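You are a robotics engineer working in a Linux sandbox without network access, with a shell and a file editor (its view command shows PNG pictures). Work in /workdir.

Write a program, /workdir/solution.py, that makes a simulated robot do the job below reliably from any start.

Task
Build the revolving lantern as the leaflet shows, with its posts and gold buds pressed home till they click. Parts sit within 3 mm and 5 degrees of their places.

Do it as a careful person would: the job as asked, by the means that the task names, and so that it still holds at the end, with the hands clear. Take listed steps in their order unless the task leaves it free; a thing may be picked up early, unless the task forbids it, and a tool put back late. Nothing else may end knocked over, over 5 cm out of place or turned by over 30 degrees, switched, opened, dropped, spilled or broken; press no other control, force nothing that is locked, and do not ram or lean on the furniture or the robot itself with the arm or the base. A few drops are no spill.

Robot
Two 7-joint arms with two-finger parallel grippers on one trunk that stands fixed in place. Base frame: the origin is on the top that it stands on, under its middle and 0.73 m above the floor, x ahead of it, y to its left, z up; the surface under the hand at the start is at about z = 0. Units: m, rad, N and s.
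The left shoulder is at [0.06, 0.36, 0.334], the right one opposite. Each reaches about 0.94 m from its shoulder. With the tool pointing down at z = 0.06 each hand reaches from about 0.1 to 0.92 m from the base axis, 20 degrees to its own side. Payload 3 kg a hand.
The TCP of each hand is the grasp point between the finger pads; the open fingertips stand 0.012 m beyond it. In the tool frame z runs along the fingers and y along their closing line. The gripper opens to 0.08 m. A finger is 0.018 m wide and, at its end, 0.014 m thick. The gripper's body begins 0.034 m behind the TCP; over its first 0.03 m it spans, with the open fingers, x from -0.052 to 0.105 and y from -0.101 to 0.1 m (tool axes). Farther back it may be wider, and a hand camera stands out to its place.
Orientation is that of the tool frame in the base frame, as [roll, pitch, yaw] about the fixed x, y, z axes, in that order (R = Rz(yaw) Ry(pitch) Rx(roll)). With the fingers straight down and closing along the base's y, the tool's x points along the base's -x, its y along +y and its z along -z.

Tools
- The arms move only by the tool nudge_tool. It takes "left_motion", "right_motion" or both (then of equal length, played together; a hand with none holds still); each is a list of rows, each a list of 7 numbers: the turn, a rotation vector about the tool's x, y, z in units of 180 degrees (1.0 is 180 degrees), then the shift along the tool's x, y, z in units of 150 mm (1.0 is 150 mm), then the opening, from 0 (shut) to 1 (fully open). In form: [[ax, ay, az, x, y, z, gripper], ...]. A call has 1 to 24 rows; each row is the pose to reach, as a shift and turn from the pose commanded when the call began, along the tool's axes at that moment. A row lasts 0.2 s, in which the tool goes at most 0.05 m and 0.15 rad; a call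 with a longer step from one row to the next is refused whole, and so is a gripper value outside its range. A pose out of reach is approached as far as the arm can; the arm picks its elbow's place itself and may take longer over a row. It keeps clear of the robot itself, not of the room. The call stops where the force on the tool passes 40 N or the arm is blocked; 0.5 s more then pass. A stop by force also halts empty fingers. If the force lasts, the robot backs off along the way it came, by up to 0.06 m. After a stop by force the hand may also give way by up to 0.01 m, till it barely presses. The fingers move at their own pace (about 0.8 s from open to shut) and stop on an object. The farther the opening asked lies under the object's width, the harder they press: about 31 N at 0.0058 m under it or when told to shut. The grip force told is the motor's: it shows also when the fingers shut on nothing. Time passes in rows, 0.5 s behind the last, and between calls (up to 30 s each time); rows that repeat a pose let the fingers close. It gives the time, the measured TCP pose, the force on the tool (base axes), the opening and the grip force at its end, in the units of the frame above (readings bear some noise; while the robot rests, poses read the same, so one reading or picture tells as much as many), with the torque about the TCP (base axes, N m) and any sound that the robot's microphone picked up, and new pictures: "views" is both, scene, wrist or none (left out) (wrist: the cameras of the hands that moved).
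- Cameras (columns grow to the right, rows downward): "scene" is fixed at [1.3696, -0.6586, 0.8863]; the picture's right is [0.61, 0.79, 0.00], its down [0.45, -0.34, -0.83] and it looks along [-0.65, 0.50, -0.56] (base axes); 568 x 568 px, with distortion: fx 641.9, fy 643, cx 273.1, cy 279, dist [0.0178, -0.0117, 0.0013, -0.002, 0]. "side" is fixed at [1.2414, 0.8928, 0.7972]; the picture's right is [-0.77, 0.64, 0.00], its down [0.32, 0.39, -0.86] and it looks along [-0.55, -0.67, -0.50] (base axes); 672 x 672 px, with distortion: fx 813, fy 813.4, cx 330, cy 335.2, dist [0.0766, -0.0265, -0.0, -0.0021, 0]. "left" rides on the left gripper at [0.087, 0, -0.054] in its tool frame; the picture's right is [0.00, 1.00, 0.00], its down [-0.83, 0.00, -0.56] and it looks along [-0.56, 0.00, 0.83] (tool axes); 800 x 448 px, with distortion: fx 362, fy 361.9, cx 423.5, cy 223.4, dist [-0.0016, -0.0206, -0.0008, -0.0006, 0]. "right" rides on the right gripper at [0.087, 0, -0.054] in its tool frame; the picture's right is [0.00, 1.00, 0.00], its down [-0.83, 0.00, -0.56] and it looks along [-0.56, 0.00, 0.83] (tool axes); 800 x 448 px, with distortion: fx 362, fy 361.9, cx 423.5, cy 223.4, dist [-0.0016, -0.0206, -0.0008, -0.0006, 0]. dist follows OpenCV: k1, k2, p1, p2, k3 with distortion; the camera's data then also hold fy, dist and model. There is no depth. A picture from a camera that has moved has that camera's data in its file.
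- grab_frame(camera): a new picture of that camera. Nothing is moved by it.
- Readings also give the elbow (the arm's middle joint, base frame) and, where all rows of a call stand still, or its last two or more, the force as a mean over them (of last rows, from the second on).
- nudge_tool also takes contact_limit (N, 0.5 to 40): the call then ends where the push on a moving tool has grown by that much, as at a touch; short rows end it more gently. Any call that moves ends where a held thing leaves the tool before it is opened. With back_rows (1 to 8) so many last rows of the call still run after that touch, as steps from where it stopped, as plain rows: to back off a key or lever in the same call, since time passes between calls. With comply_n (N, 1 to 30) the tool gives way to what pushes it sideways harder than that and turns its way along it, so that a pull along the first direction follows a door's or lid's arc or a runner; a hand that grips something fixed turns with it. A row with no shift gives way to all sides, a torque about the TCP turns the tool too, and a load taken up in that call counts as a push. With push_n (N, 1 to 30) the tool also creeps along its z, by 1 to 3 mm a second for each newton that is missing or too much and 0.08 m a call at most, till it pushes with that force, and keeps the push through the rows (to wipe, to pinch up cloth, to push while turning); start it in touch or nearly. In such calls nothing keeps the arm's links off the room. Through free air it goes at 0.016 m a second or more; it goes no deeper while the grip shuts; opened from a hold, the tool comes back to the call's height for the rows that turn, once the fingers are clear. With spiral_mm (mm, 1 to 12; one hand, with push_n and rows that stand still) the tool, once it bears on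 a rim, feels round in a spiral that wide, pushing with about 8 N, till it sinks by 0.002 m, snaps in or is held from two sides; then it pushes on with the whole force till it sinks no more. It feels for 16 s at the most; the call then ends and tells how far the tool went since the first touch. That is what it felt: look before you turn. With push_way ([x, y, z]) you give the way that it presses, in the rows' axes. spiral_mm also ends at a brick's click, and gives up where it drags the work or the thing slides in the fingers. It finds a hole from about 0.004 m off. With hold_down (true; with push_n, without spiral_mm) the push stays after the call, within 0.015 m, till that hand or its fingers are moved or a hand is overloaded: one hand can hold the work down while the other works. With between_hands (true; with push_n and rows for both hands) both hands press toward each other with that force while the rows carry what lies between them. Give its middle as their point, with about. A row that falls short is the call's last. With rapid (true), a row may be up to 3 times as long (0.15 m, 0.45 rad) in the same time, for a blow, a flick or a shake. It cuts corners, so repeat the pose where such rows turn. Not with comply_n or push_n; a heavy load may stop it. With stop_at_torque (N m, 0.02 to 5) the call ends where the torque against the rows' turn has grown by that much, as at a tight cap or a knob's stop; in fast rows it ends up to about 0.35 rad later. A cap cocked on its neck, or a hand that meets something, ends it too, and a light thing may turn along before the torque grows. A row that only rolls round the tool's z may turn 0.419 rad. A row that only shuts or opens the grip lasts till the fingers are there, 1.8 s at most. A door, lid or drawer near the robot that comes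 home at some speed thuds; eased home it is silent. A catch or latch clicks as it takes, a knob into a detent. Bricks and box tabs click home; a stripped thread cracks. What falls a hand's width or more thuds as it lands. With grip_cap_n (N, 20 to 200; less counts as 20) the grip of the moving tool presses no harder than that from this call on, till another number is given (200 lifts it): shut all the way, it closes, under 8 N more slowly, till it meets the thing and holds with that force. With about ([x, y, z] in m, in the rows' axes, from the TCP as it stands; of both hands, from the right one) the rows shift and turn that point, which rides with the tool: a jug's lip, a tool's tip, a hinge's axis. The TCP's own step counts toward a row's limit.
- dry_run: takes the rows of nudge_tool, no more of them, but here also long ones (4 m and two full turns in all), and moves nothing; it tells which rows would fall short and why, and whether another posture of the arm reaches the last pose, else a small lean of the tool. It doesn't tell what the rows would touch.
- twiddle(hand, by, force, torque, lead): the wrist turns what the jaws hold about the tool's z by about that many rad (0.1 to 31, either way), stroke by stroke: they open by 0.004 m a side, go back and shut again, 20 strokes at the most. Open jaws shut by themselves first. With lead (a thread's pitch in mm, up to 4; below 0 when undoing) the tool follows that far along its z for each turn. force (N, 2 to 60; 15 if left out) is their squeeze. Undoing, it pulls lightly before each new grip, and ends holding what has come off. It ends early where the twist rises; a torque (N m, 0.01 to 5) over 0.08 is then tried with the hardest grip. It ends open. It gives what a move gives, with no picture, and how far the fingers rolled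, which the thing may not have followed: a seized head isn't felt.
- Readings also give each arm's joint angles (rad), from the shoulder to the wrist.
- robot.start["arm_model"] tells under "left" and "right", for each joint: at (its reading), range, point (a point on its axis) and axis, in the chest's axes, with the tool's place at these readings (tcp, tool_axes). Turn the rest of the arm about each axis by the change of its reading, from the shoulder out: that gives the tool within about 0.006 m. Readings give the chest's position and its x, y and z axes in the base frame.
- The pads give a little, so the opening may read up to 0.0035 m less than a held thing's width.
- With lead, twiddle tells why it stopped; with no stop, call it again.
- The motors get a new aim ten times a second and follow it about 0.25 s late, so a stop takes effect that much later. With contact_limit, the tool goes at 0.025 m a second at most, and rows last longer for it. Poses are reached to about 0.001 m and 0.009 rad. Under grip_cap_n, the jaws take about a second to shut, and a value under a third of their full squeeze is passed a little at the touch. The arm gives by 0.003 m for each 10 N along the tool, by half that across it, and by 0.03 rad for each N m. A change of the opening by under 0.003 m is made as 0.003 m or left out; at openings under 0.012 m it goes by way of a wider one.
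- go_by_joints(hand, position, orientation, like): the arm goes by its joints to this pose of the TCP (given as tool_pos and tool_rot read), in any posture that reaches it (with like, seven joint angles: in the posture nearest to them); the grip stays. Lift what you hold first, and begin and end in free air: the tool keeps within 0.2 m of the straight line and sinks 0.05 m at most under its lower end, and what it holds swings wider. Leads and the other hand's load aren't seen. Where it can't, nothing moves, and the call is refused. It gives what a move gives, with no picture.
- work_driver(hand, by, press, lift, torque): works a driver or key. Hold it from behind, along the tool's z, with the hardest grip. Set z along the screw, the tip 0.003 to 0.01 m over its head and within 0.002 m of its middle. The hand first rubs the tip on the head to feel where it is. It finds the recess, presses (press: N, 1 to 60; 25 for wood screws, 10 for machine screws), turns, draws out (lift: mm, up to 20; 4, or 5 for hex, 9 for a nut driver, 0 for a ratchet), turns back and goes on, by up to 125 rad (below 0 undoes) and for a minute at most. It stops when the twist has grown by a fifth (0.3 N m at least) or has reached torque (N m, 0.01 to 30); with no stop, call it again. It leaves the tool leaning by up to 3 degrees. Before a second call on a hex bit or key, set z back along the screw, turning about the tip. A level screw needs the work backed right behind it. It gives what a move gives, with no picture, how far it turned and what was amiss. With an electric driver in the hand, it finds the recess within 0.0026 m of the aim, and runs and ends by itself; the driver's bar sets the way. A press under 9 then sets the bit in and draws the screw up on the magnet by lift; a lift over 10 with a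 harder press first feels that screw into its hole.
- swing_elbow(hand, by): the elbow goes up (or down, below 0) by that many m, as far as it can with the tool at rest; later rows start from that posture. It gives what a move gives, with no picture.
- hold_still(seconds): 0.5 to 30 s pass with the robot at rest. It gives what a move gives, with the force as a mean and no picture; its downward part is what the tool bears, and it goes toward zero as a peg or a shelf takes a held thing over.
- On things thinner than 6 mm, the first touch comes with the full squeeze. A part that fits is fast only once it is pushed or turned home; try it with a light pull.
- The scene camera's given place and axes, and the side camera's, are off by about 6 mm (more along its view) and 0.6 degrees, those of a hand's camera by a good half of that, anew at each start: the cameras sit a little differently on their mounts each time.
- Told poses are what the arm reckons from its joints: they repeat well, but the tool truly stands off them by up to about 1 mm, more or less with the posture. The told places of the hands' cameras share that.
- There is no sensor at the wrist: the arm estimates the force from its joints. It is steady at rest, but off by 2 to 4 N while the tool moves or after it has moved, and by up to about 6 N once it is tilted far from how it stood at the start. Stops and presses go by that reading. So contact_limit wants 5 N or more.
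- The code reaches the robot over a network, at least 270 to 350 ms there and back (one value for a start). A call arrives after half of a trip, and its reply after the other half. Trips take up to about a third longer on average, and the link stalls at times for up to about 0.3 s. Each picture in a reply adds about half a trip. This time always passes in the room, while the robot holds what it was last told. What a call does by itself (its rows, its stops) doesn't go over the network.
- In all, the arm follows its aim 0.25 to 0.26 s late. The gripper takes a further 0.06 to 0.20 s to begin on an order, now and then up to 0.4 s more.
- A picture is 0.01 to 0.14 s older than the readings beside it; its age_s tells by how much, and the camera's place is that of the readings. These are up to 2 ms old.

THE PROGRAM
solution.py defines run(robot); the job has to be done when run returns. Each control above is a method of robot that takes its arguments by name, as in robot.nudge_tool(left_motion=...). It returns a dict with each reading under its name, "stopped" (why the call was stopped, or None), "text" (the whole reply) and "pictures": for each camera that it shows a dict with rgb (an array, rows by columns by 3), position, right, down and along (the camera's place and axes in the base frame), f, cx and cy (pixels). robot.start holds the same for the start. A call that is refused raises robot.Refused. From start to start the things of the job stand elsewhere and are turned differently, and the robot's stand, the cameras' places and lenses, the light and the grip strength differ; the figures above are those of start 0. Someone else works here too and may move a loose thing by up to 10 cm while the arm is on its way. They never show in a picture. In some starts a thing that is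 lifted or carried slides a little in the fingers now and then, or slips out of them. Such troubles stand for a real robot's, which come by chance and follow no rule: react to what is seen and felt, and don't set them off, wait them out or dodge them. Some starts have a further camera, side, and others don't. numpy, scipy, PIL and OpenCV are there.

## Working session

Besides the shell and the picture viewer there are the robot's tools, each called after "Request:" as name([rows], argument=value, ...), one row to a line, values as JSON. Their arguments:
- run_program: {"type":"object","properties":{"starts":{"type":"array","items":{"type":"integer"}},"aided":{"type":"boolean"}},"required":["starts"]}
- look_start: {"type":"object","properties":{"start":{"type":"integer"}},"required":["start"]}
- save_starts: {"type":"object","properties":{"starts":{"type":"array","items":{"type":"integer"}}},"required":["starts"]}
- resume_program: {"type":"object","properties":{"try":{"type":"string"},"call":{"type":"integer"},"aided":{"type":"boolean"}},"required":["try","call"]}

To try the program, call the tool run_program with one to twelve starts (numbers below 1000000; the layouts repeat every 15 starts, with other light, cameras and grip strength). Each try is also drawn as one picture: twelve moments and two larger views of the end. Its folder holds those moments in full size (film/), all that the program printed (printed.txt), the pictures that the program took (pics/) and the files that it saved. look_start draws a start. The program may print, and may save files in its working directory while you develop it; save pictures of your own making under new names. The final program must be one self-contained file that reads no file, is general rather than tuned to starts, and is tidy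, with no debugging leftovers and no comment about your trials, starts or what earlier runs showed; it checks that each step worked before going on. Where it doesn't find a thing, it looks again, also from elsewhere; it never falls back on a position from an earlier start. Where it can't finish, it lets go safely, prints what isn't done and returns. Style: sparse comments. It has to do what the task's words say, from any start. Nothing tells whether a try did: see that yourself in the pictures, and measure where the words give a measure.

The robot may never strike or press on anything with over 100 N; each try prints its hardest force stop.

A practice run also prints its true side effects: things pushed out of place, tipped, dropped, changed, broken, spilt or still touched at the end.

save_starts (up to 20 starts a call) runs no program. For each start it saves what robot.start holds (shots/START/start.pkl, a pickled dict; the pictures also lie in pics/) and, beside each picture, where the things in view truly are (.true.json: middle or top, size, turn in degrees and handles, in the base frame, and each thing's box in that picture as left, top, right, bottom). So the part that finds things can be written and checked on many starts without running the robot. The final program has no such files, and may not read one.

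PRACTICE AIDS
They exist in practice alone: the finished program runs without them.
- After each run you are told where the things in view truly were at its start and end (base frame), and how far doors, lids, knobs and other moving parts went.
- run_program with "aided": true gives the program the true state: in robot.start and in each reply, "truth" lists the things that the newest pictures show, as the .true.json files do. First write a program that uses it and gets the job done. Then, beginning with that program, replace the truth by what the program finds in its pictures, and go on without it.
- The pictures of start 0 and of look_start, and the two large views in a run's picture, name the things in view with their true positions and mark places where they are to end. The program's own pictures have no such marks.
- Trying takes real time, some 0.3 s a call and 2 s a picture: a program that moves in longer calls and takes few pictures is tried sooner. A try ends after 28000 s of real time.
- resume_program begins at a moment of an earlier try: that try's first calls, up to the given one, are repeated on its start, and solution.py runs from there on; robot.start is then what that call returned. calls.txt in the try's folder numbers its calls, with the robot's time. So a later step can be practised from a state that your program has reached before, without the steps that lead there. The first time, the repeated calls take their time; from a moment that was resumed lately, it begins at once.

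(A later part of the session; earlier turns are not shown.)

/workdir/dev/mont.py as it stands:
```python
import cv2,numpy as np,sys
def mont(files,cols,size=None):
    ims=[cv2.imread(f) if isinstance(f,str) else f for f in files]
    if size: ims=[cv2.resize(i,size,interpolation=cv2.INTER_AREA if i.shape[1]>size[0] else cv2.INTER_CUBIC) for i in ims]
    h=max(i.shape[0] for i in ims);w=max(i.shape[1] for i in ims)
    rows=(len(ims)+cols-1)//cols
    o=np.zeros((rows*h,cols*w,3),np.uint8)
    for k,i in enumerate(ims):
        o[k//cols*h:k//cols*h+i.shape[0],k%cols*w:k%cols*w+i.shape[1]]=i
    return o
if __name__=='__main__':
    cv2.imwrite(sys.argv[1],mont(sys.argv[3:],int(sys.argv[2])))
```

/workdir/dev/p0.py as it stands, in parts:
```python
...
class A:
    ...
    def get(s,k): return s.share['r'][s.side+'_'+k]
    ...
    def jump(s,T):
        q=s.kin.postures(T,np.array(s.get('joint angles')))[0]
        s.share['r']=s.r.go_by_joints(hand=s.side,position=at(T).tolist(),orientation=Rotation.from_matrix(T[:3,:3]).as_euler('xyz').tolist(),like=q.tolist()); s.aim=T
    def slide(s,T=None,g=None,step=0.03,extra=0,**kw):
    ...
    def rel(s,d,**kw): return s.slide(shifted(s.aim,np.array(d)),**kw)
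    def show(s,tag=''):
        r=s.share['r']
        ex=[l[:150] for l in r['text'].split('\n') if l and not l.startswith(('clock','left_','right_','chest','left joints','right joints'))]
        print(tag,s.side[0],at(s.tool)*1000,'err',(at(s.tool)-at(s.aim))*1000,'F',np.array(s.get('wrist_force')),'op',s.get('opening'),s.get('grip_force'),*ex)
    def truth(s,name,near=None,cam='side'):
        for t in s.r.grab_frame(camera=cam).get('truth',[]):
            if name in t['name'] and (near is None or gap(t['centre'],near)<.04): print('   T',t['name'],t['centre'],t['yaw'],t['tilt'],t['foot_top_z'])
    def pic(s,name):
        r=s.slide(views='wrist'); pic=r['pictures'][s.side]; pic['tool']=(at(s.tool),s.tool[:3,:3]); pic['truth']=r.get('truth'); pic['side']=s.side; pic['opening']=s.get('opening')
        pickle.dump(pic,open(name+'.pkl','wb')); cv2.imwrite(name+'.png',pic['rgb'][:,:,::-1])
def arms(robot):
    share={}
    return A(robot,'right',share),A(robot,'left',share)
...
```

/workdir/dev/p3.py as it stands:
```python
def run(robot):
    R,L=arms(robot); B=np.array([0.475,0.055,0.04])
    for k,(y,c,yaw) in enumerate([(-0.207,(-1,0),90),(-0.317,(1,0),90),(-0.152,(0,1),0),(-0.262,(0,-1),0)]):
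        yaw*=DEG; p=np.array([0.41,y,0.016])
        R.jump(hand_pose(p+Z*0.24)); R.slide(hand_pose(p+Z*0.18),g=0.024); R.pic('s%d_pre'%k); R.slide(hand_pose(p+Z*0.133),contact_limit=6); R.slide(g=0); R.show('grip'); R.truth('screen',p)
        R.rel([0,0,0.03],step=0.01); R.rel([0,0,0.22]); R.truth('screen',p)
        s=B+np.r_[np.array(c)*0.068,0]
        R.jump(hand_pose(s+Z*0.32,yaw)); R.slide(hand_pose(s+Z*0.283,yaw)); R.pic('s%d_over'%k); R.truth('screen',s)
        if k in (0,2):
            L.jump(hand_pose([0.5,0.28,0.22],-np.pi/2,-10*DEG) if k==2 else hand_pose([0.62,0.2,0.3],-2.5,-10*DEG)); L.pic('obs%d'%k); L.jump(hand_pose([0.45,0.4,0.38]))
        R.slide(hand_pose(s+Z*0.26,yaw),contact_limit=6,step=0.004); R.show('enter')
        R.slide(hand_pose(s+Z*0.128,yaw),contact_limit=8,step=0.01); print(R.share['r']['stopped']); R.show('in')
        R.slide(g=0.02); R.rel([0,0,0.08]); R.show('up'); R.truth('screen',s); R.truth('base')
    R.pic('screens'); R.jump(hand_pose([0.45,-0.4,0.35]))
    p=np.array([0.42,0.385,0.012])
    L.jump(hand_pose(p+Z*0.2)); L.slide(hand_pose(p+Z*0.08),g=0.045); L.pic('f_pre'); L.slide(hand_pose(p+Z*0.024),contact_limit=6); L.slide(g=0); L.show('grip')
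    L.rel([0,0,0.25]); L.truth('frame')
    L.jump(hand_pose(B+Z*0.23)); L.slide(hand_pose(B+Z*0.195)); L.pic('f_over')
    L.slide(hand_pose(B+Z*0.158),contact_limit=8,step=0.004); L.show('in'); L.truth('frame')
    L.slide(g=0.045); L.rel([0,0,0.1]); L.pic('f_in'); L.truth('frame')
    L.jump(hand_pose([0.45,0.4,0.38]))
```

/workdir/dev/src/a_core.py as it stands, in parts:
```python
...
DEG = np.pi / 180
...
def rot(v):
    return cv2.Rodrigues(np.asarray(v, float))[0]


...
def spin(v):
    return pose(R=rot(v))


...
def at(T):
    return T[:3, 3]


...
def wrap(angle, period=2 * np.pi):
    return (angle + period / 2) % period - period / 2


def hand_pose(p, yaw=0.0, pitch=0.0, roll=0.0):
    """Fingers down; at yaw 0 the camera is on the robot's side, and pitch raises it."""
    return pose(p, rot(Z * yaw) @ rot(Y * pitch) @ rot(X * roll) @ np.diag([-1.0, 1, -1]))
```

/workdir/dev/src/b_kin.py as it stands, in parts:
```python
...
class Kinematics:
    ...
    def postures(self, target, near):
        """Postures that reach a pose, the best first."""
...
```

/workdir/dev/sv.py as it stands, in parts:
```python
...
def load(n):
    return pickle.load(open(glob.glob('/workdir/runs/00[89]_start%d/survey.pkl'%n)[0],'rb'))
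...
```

```bash
cd /workdir && cd runs/012_start1 && python3 ../../dev/mont.py ../../dev/a.png 2 s0_pre.png s0_over.png obs0.png s1_over.png s2_pre.png s2_over.png; tail -8 calls.txt; cd ../..; python3 - <<'E'
s=open('dev/p3.py').read()
s=s.replace("""    for k,(y,c,yaw) in enumerate([(-0.207,(-1,0),90),(-0.317,(1,0),90),(-0.152,(0,1),0),(-0.262,(0,-1),0)]):
        yaw*=DEG; p=np.array([0.41,y,0.016])
        R.jump""","""    for k,(y,c,yaw) in list(enumerate([(-0.207,(-1,0),90),(-0.317,(1,0),90),(-0.152,(0,1),0),(-0.262,(0,-1),0)]))[2:]:
        yaw*=DEG; p=np.array([0.41,y,0.016])
        if k>2: R.jump""").replace("        R.rel([0,0,0.03],step","        if k>2: R.rel([0,0,0.03],step").replace("        if k in (0,2):\n","        if 0:\n")
s+='''
    S=np.array([0.475,0.055+0.068,0.188])
    for k,(p,yaw,c) in enumerate([((0.574,0.301,0.023),29,(1,1)),((0.529,0.452,0.023),-40,(-1,1))]):
        t=rot(Z*(yaw-90)*DEG)@X; p=np.array(p)-t*0.002
        y=wrap((yaw-90)*DEG+np.pi)
        print('yaw',y/DEG)
        if y>100*DEG: y-=2*np.pi
        L.jump(hand_pose(p+Z*0.12,y)); L.slide(hand_pose(p+Z*0.05,y),g=0.045); L.pic('b%d_pre'%k); L.slide(hand_pose(p+Z*0.003,y),contact_limit=6); L.slide(g=0); L.show('grip')
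        L.rel([0,0,0.2]); L.pic('b%d_held'%k); L.truth('bud',p)
        H=lambda q: hand_pose(q,-np.pi/2,-np.pi/2)@spin(Z*np.pi)
        L.jump(H(S+[0,0.12,0.06])); L.slide(H(S+[0,-0.003,0.03])); L.pic('b%d_over'%k); L.truth('bud',S)
        L.slide(H(S+[0,-0.003,0.009]),contact_limit=6,step=0.003); L.show('stand'); L.slide(g=0.05); L.rel([0,0.1,0.02]); L.pic('b%d_stood'%k); L.truth('bud',S)
        L.rel([0,0.05,0.1]); L.jump(hand_pose(S+Z*0.12)); L.slide(hand_pose(S+Z*0.06)); L.pic('b%d_pre2'%k); L.slide(hand_pose(S+Z*0.016),contact_limit=6); L.slide(g=0); L.show('regrip')
        L.rel([0,0,0.04]); P=B+np.r_[np.array(c)*0.068,0.148]
        L.slide(hand_pose(P+Z*0.056)); L.slide(hand_pose(P+Z*0.036)); L.pic('b%d_peg'%k)
        L.slide(hand_pose(P+Z*0.012),contact_limit=6,step=0.003); L.show('on'); L.truth('bud',P)
        L.slide(hand_pose(P+Z*0.004),contact_limit=30,step=0.003,extra=2); L.show('press'); L.truth('bud',P)
        L.slide(hand_pose(P+Z*0.017)); L.slide(g=0.045); L.rel([0,0,0.06]); L.pic('b%d_done'%k); L.truth('bud',P); L.truth('base'); L.truth('frame')
        L.jump(hand_pose([0.5,0.35,0.3]))
'''
open('dev/p4.py','w').write(s)
E
cat dev/src/a_core.py dev/src/b_kin.py dev/p0.py dev/p4.py > solution.py && python3 - <<'E'
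import sys,pickle; sys.path.insert(0,'/workdir')
from solution import *
st=pickle.load(open('/workdir/shots/1/start.pkl','rb'))
R,L=arms(type('r',(),dict(start=st)))
S=np.array([0.475,0.055+0.068,0.188])
H=lambda q: hand_pose(q,-np.pi/2,-np.pi/2)@spin(Z*np.pi)
print(H(S)*10)
for T in H(S+[0,0.12,0.06]),H(S+[0,-0.003,0.009]),hand_pose((0.574,0.301,0.023),(119-360)*DEG),hand_pose((0.574,0.301,0.023),(119)*DEG),hand_pose((0.529,0.452,0.023),50*DEG): print(L.kin.postures(T,np.array(st['left_joint angles'])))
E
```

```text
156 251.8 s grab_frame
157 253.3 s nudge_tool
158 255.7 s nudge_tool
159 255.9 s grab_frame
160 258.4 s go_by_joints
161 259.6 s nudge_tool
162 260.6 s nudge_tool
163 261.0 s grab_frame
[[  0.  -10.    0.    4.8]
 [ -0.   -0.  -10.    1.2]
 [ 10.    0.   -0.    1.9]
 [  0.    0.    0.   10. ]]
[array([-0.2,  0.2,  0. ,  2.5,  1.4,  1.7,  0.5])]
[array([0.1, 0.3, 0. , 2.5, 1.6, 1.5, 0.4])]
[array([ 0.8,  0.7, -0.6,  2.2,  0.9,  0.5,  1.6]), array([-0.9,  0.9,  0.9,  2.2, -1.2,  0.7, -3.3])]
[array([ 0.8,  0.7, -0.6,  2.2,  0.9,  0.5,  1.6]), array([-0.9,  0.9,  0.9,  2.2, -1.2,  0.7, -3.3])]
[array([-0.1,  0.5, -0.1,  2.4,  0.1,  0.3,  0.6])]
```

View /workdir/dev/a.png

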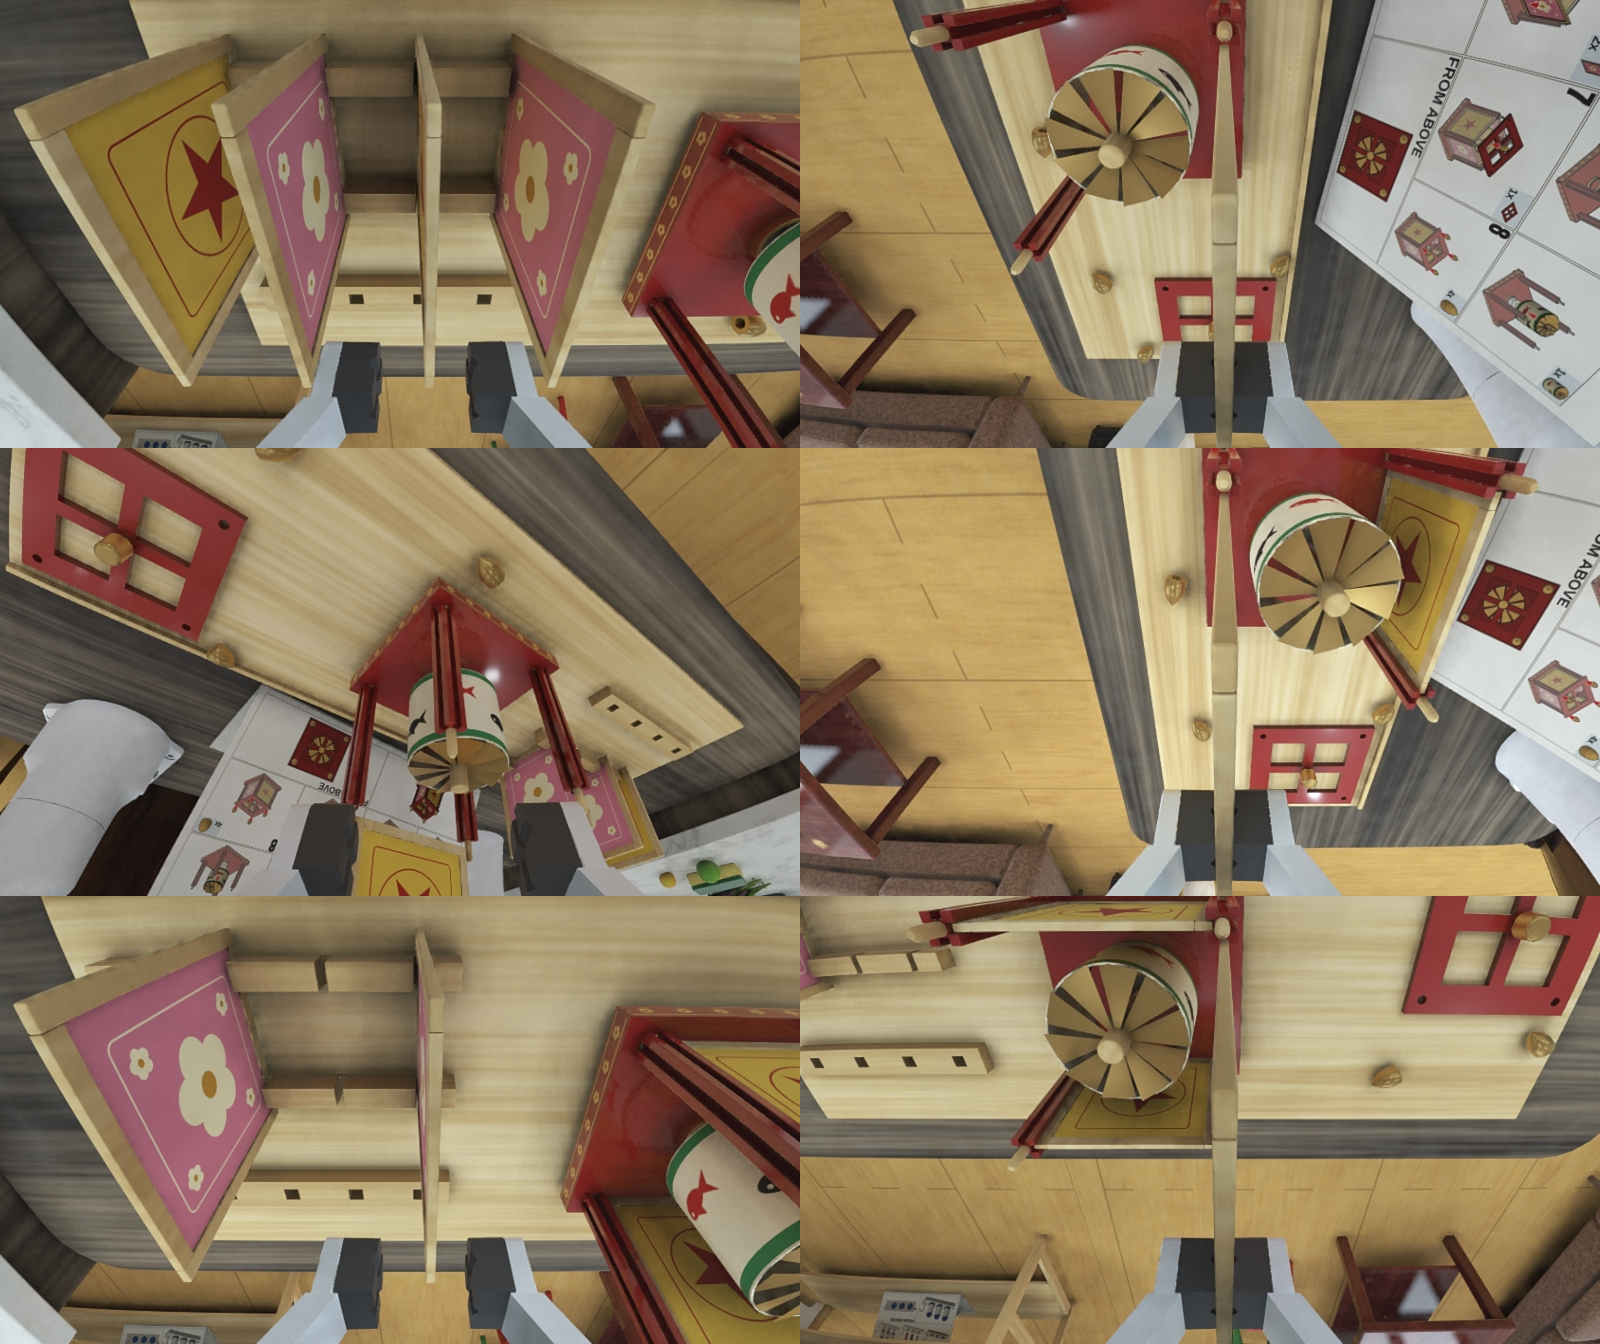

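Request:
resume_program(try="runs/012_start1", call=163, aided=true)

```text
start 1: the program ran to its end; ended at 450 s after 126 calls; force stops 0; side effects: none; picture: runs/013_start1/film.png
truly, at the start (base frame, m): pivot lamp middle [0.613, -0.076, 0.068], turned -132.0 degrees; fish drum middle [0.454, 0.211, 0.065], turned -170.0 degrees; yellow screen middle [0.41, -0.317, 0.086], turned -180.0 degrees; yellow screen middle [0.41, -0.207, 0.086], turned -180.0 degrees; pink screen middle [0.41, -0.262, 0.086], turned -180.0 degrees; pink screen middle [0.41, -0.152, 0.086], turned -180.0 degrees; lantern top frame middle [0.42, 0.385, 0.029], turned 90.0 degrees; lantern post middle [0.55, -0.32, 0.102], turned 90.0 degrees; lantern post middle [0.55, -0.265, 0.102], turned 90.0 degrees; lantern post middle [0.55, -0.21, 0.102], turned 90.0 degrees; lantern post middle [0.55, -0.155, 0.102], turned 90.0 degrees; gold bud middle [0.529, 0.452, 0.023], turned -40.0 degrees; gold bud middle [0.593, 0.109, 0.023], turned 167.0 degrees; gold bud middle [0.334, 0.272, 0.023], turned 153.0 degrees; gold bud middle [0.574, 0.301, 0.023], turned 29.0 degrees; lantern base middle [0.475, 0.055, 0.03], turned 90.0 degrees
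truly, at the end (base frame, m): fish drum middle [0.475, 0.056, 0.123], turned 99.0 degrees; yellow screen middle [0.542, 0.056, 0.11], turned -90.0 degrees; yellow screen middle [0.407, 0.055, 0.11], turned -90.0 degrees; pink screen middle [0.475, -0.012, 0.11], turned -180.0 degrees; pink screen middle [0.475, 0.124, 0.11], turned -180.0 degrees; lantern top frame middle [0.475, 0.056, 0.199], turned 90.0 degrees; lantern post middle [0.543, -0.012, 0.114], turned 90.0 degrees; lantern post middle [0.407, -0.013, 0.114], turned 90.0 degrees; lantern post middle [0.542, 0.124, 0.114], turned 90.0 degrees; lantern post middle [0.406, 0.123, 0.114], turned 90.0 degrees; gold bud middle [0.406, 0.123, 0.206], turned 74.0 degrees; gold bud middle [0.593, 0.109, 0.023], turned 167.0 degrees; gold bud middle [0.334, 0.272, 0.023], turned 153.0 degrees; gold bud middle [0.542, 0.124, 0.206], turned 72.0 degrees; lime middle [0.42, -0.63, 0.111], turned 100.0 degrees; kumquat middle [0.34, -0.63, 0.105], turned 87.0 degrees
not possible to uniquely determine all angles.
   T gold bud [0.475, 0.117, 0.22] 75.0 0 [0.205, 0.235]
stand l [475.2 119.9 203. ] err [0. 0. 0.] F [-1.   0.7 -0.1] op 0.0203 28.3 stopped in row 7 (left hand): the force on the tool changed by as much as was asked; the commanded pose now lies on the row's line, as far along as th
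   T gold bud [0.475, 0.117, 0.205] 75.0 0 [0.19, 0.22]
regrip l [474.8 122.8 203.9] err [-0.2 -0.2 -0.1] F [ 1.3 -0.9  0.6] op 0.0206 27.9
on l [542.5 122.8 204.5] err [0. 0. 0.] F [ 1.  -1.  -0.1] op 0.0206 28.4 heard: snap stopped in row 8 (left hand): the force on the tool changed by as much as was asked; the commanded pose now lies on the row's line, as far along as th
   T gold bud [0.543, 0.123, 0.206] 75.0 0 [0.191, 0.221]
press l [545.  123.  203.8] err [ 2.   0.  11.8] F [-3.9  1.2 20.3] op 0.0206 28.3
   T gold bud [0.545, 0.123, 0.206] 73.0 1 [0.19, 0.221]
   T gold bud [0.543, 0.123, 0.206] 72.0 0 [0.191, 0.221]
   T lantern base [0.475, 0.055, 0.03] 90.0 0 [0.012, 0.048]
   T lantern top frame [0.476, 0.056, 0.199] 90.0 0 [0.182, 0.216]
yaw 49.99999999999999
grip l [530.8 453.4  26.4] err [ 0.5 -0.1  0.4] F [ 1.2 -0.8  1.6] op 0.0203 28.3
   T gold bud [0.529, 0.452, 0.222] -38.0 90 [0.209, 0.236]
   T gold bud [0.475, 0.116, 0.22] 74.0 1 [0.205, 0.235]
stand l [475.3 119.9 202.7] err [0. 0. 0.] F [-1.8 -0.5  0.5] op 0.0203 27.5 stopped in row 7 (left hand): the force on the tool changed by as much as was asked; the commanded pose now lies on the row's line, as far along as th
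   T gold bud [0.475, 0.117, 0.205] 74.0 0 [0.19, 0.22]
regrip l [475.  122.8 204.5] err [ 0.  -0.2  0.5] F [1.4 0.3 1.5] op 0.0206 28.0
on l [406.6 123.1 205.2] err [0. 0. 0.] F [-1.6 -0.8 -2.1] op 0.0206 28.3 heard: snap stopped in row 8 (left hand): the force on the tool changed by as much as was asked; the commanded pose now lies on the row's line, as far along as th
   T gold bud [0.407, 0.123, 0.206] 75.0 0 [0.191, 0.221]
press l [406.1 123.3 205.2] err [0. 0. 0.] F [-4.5  0.4  1.8] op 0.0206 27.0 stopped in row 6 (left hand): the force on the tool changed by as much as was asked; the commanded pose now lies on the row's line, as far along as th
   T gold bud [0.406, 0.123, 0.206] 75.0 0 [0.191, 0.221]
   T gold bud [0.406, 0.123, 0.206] 74.0 0 [0.191, 0.221]
   T lantern base [0.475, 0.055, 0.03] 90.0 0 [0.012, 0.048]
   T lantern top frame [0.475, 0.056, 0.199] 90.0 0 [0.182, 0.216]
```

```bash
cd /workdir
cd runs/013_start1 && python3 ../../dev/mont.py ../../dev/a.png 3 screens.png f_pre.png f_over.png f_in.png b0_pre.png b0_held.png b0_over.png b0_stood.png b0_pre2.png b0_peg.png b0_done.png b1_pre.png; python3 -c "
import cv2
a=cv2.imread('/workdir/dev/a.png');cv2.imwrite('/workdir/dev/a.png',cv2.resize(a,None,fx=.8,fy=.8,interpolation=cv2.INTER_AREA))"; head -30 printed.txt | cut -c1-200
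```

```text
   T pink screen [0.475, 0.123, 0.26] -180.0 0 [0.19, 0.33]
enter r [474.7 123.2 300.3] err [-0.3  0.2  0.3] F [ 0.  -0.7  0.8] op 0.0038 28.2
stopped in row 14 (right hand): the force on the tool changed by as much as was asked; the commanded pose now lies on the row's line, as far along as the tool got
in r [474.8 123.1 173.7] err [0. 0. 0.] F [-1.9 -1.8  2.6] op 0.0038 28.1 stopped in row 14 (right hand): the force on the tool changed by as much as was asked; the commanded pose now lies on the row'
up r [474.8 122.9 253.5] err [ 0.  -0.2 -0.2] F [-0.6 -0.1  0.1] op 0.0199 0.1
   T pink screen [0.475, 0.123, 0.11] -180.0 0 [0.04, 0.18]
   T lantern base [0.475, 0.055, 0.03] 90.0 0 [0.012, 0.048]
grip r [ 409.9 -261.8  148.8] err [-0.1  0.2 -0.2] F [-0.4 -2.1  0.3] op 0.0038 28.0
   T pink screen [0.41, -0.263, 0.086] -180.0 1 [0.016, 0.156]
   T pink screen [0.409, -0.262, 0.336] -180.0 0 [0.266, 0.406]
   T pink screen [0.475, -0.013, 0.261] -180.0 0 [0.19, 0.331]
enter r [475.1 -13.  300.2] err [0.1 0.  0.2] F [-1.4  1.2  0.8] op 0.0038 28.6
stopped in row 14 (right hand): the force on the tool changed by as much as was asked; the commanded pose now lies on the row's line, as far along as the tool got
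in r [475.2 -12.6 172.9] err [0. 0. 0.] F [-2.3  0.2  2.7] op 0.0038 27.9 stopped in row 14 (right hand): the force on the tool changed by as much as was asked; the commanded pose now lies on the row'
up r [474.8 -12.6 253.3] err [-0.4  0.   0.4] F [-1.2  0.3 -1.8] op 0.0199 0.1
   T pink screen [0.475, -0.013, 0.11] -180.0 0 [0.04, 0.18]
   T lantern base [0.475, 0.055, 0.03] 90.0 0 [0.012, 0.048]
grip l [419.7 384.6  35.8] err [-0.3 -0.4 -0.2] F [ 1.2 -1.   0.9] op 0.021 28.2
   T lantern top frame [0.42, 0.385, 0.279] 90.0 0 [0.262, 0.296]
in l [475.4  55.3 205.9] err [0. 0. 0.] F [ 0.3 -2.6 -0.3] op 0.021 27.8 stopped in row 10 (left hand): the force on the tool changed by as much as was asked; the commanded pose now lies on the row's 
   T lantern top frame [0.476, 0.055, 0.199] 90.0 0 [0.182, 0.216]
   T lantern top frame [0.476, 0.055, 0.199] 90.0 0 [0.182, 0.216]
yaw 119.00000000000003
grip l [572.8 302.8  25.7] err [-0.2  0.1 -0.3] F [-1.5 -2.1  0.7] op 0.0203 28.0
   T gold bud [0.574, 0.301, 0.223] 29.0 90 [0.21, 0.237]
   T gold bud [0.475, 0.117, 0.22] 75.0 0 [0.205, 0.235]
stand l [475.2 119.9 203. ] err [0. 0. 0.] F [-1.   0.7 -0.1] op 0.0203 28.3 stopped in row 7 (left hand): the force on the tool changed by as much as was asked; the commanded pose now lies on the row
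   T gold bud [0.475, 0.117, 0.205] 75.0 0 [0.19, 0.22]
```

View /workdir/dev/a.png

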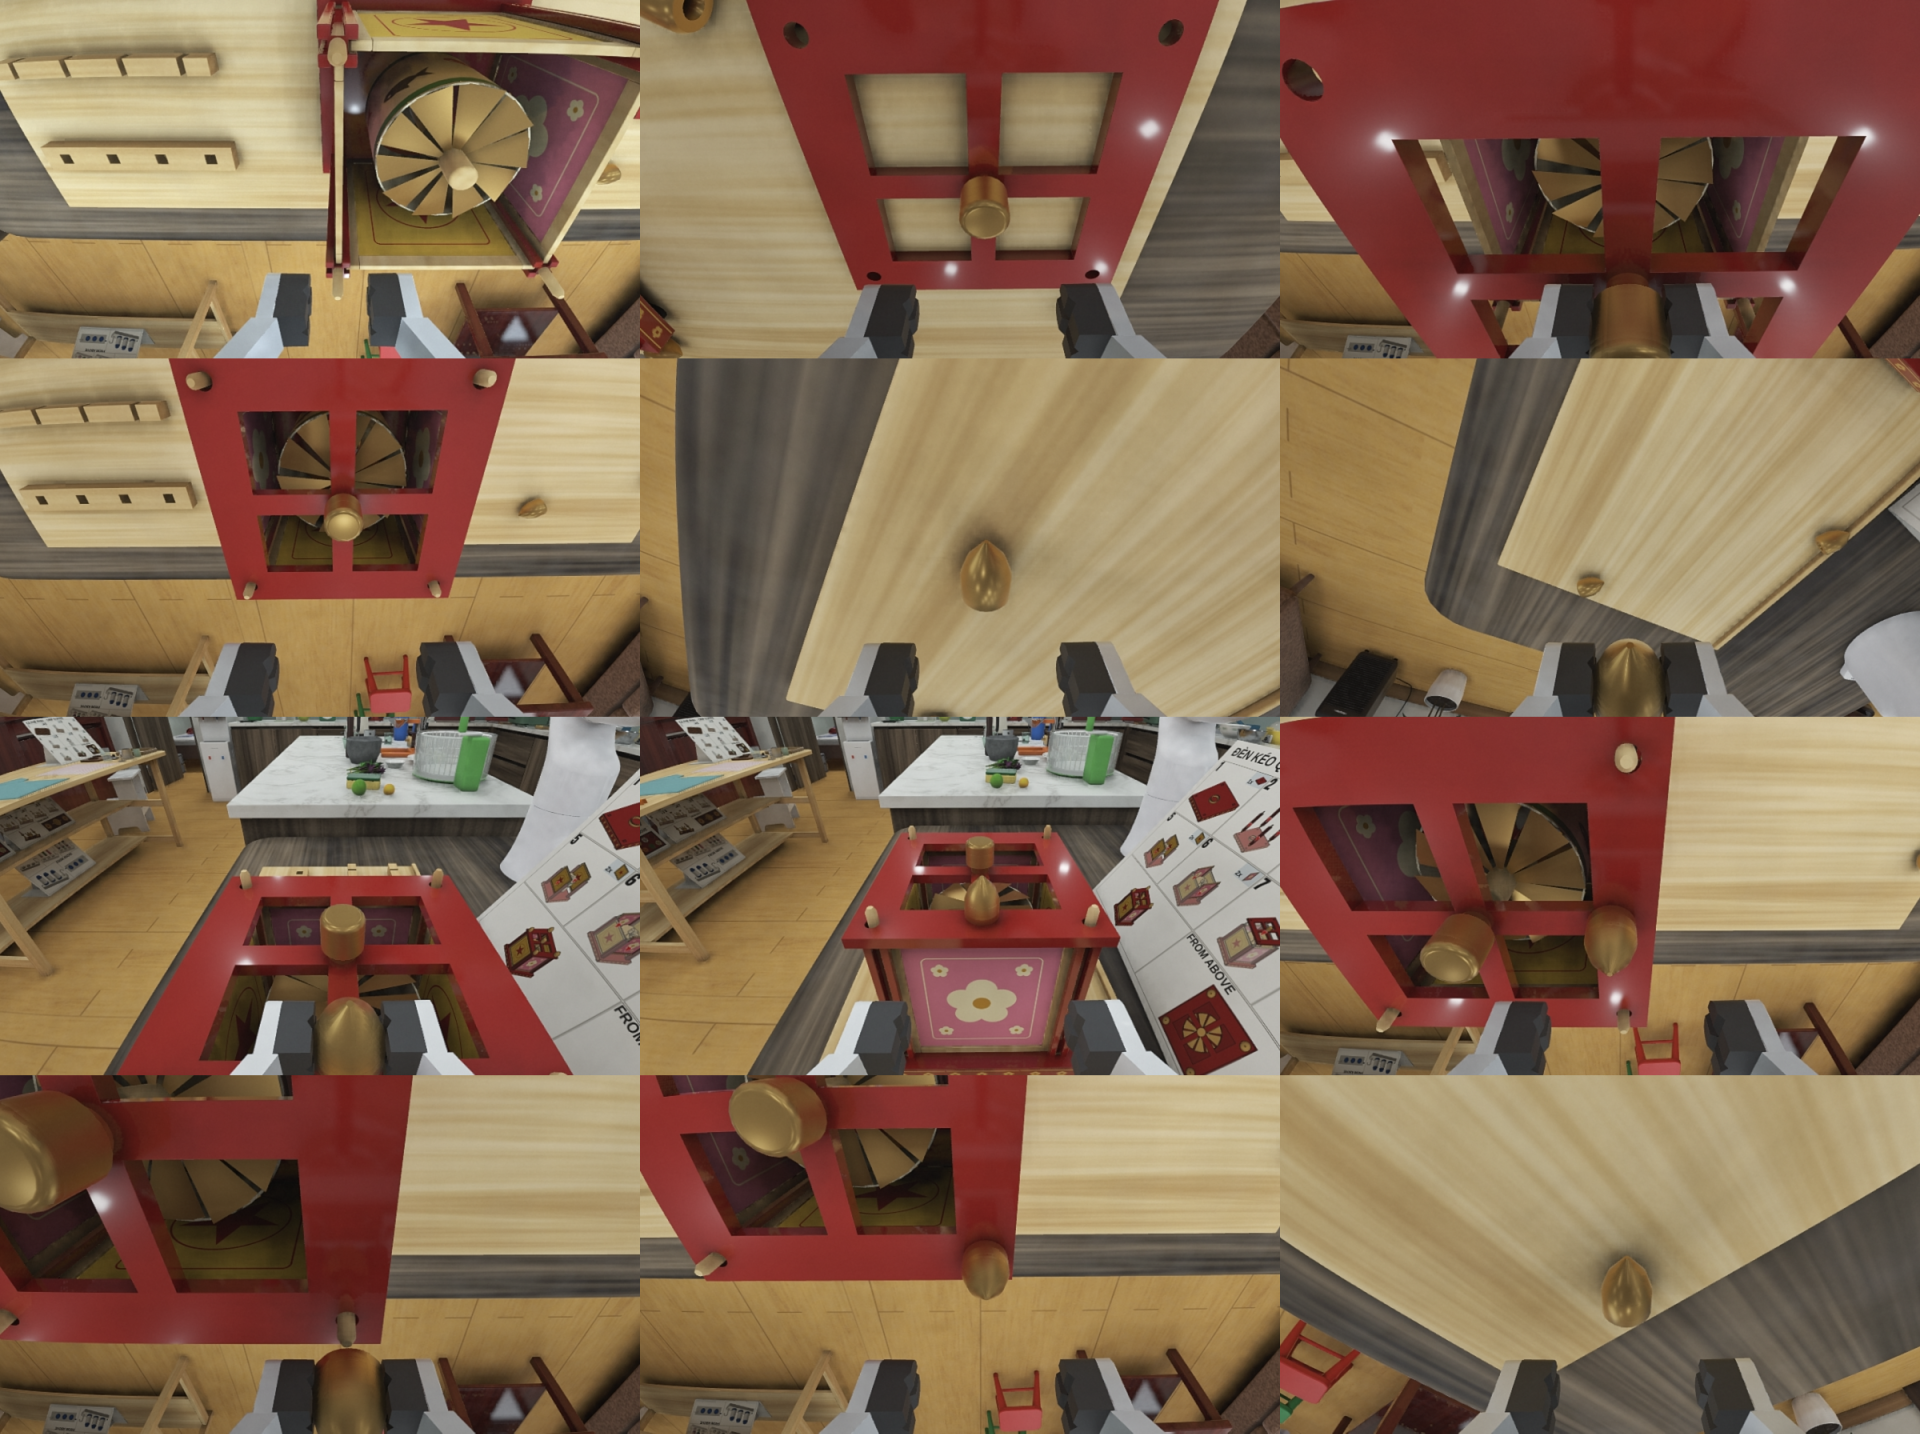

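```bash
cd /workdir && cat > dev/p5.py <<'E'
def run(robot):
    R,L=arms(robot); B=np.array([0.475,0.055,0.04]); log=open('log.txt','w')
    def T(a,name,near,tag,tol=0.0022):
        r=robot.grab_frame(camera=a.side); ts=[t for t in r.get('truth',[]) if name in t['name']]
        if not ts or min(np.linalg.norm(np.array(t['centre'])-near) for t in ts)>tol:
            ts+=[t for t in robot.grab_frame(camera='scene').get('truth',[]) if name in t['name']]
        if not ts: print(tag,name,'not seen'); return None
        t=min(ts,key=lambda t:np.linalg.norm(np.array(t['centre'])-near)); d=np.array(t['centre'])-near
        print(tag,name,d*1000,t['yaw'],t['tilt'],a.get('opening'),a.get('grip_force'),file=log)
        if np.linalg.norm(d)>tol or (t['tilt']>2 and 'bud' not in name): print(tag,name,d*1000,t['yaw'],t['tilt'],a.get('opening'),a.get('grip_force'))
        return d
    def note(a,tag):
        r=a.share['r']
        if (r['stopped'] and 'as much as was asked' not in r['stopped']) or 'thud' in r['text']: a.show(tag)
    def job(a,name,c,up,op,lift,goal,yaw,hover,press=0,y0=0):
        c=np.array(c,float); goal=np.array(goal,float)
        a.jump(hand_pose(np.r_[c[:2],0.26],y0))
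        for _ in range(2):
            a.slide(hand_pose(c+Z*(up+0.05),y0),g=op,contact_limit=10); d=T(a,name,c,'pre')
            if d is None: return
            if np.linalg.norm(d)<0.003: break
            c=c+d; a.rel([0,0,0.08]); a.slide(hand_pose(np.r_[c[:2],at(a.aim)[2]],y0))
        a.slide(hand_pose(c+Z*up,y0),contact_limit=8); a.slide(g=0); T(a,name,c,'grip')
        a.rel([0,0,0.03],step=0.01); note(a,'lift0'); T(a,name,at(a.aim)-Z*up,'lift0')
        a.slide(hand_pose(np.r_[c[:2],lift],y0)); note(a,'lift'); T(a,name,at(a.aim)-Z*up,'lift')
        a.jump(hand_pose(np.r_[goal[:2],lift],yaw)); note(a,'carry'); T(a,name,at(a.aim)-Z*up,'carry')
        a.slide(hand_pose(goal+Z*(up+hover),yaw)); note(a,'down'); d=T(a,name,at(a.aim)-Z*up,'down')
        if a.get('opening')<0.002 or d is None: print('lost',name); a.rel([0,0,0.1]); return
        if np.linalg.norm(d)>0.0022: goal=goal-d; a.pic('slid_%d'%robot_clock(a)); a.slide(hand_pose(goal+Z*(up+hover),yaw))
        else: d=d*0
        a.slide(hand_pose(goal+Z*(up+(0.004 if press else -0.004)),yaw),contact_limit=8,step=0.01)
        if press:
            a.slide(hand_pose(goal+Z*(up-0.012),yaw),contact_limit=30,step=0.003,extra=2)
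            if 'snap' not in a.share['r']['text']: a.show('nosnap')
            a.slide(hand_pose(goal+Z*(up+0.001),yaw))
        a.slide(g=op); a.rel([0,0,0.09]); T(a,name,goal+d,'end')
    robot_clock=lambda a:a.share['r']['clock']
    L.jump(hand_pose([0.45,0.48,0.38]))
    for c,y in zip([(-1,1),(1,1),(-1,-1),(1,-1)],(-0.155,-0.21,-0.265,-0.32)):
        job(R,'post',[0.55,y,0.102],0.059,0.04,0.37,B+np.r_[np.array(c)*0.068,0.074],0,0.024,1)
    job(R,'lamp',[0.613,-0.076,0.068],0.041,0.03,0.33,B+Z*0.056,0,0.015); R.jump(hand_pose([0.45,-0.4,0.35]))
    job(L,'drum',[0.454,0.211,0.065],0.046,0.04,0.34,B+Z*0.083,0,0.04,y0=np.pi/2); L.jump(hand_pose([0.45,0.48,0.38]))
    for y,c,yaw in [(-0.207,(-1,0),90),(-0.317,(1,0),90),(-0.152,(0,1),0),(-0.262,(0,-1),0)]:
        job(R,'screen',[0.41,y,0.086],0.063,0.024,0.38,B+np.r_[np.array(c)*0.068,0.07],yaw*DEG,0.165)
    R.jump(hand_pose([0.45,-0.4,0.35]))
    job(L,'frame',[0.42,0.385,0.029],0.007,0.045,0.27,B+Z*0.159,0,0.03)
    print('grip',R.get('grip_force'),file=log); log.close()
E
cat dev/src/a_core.py dev/src/b_kin.py dev/p0.py dev/p5.py > solution.py
```

```text
(no output)
```

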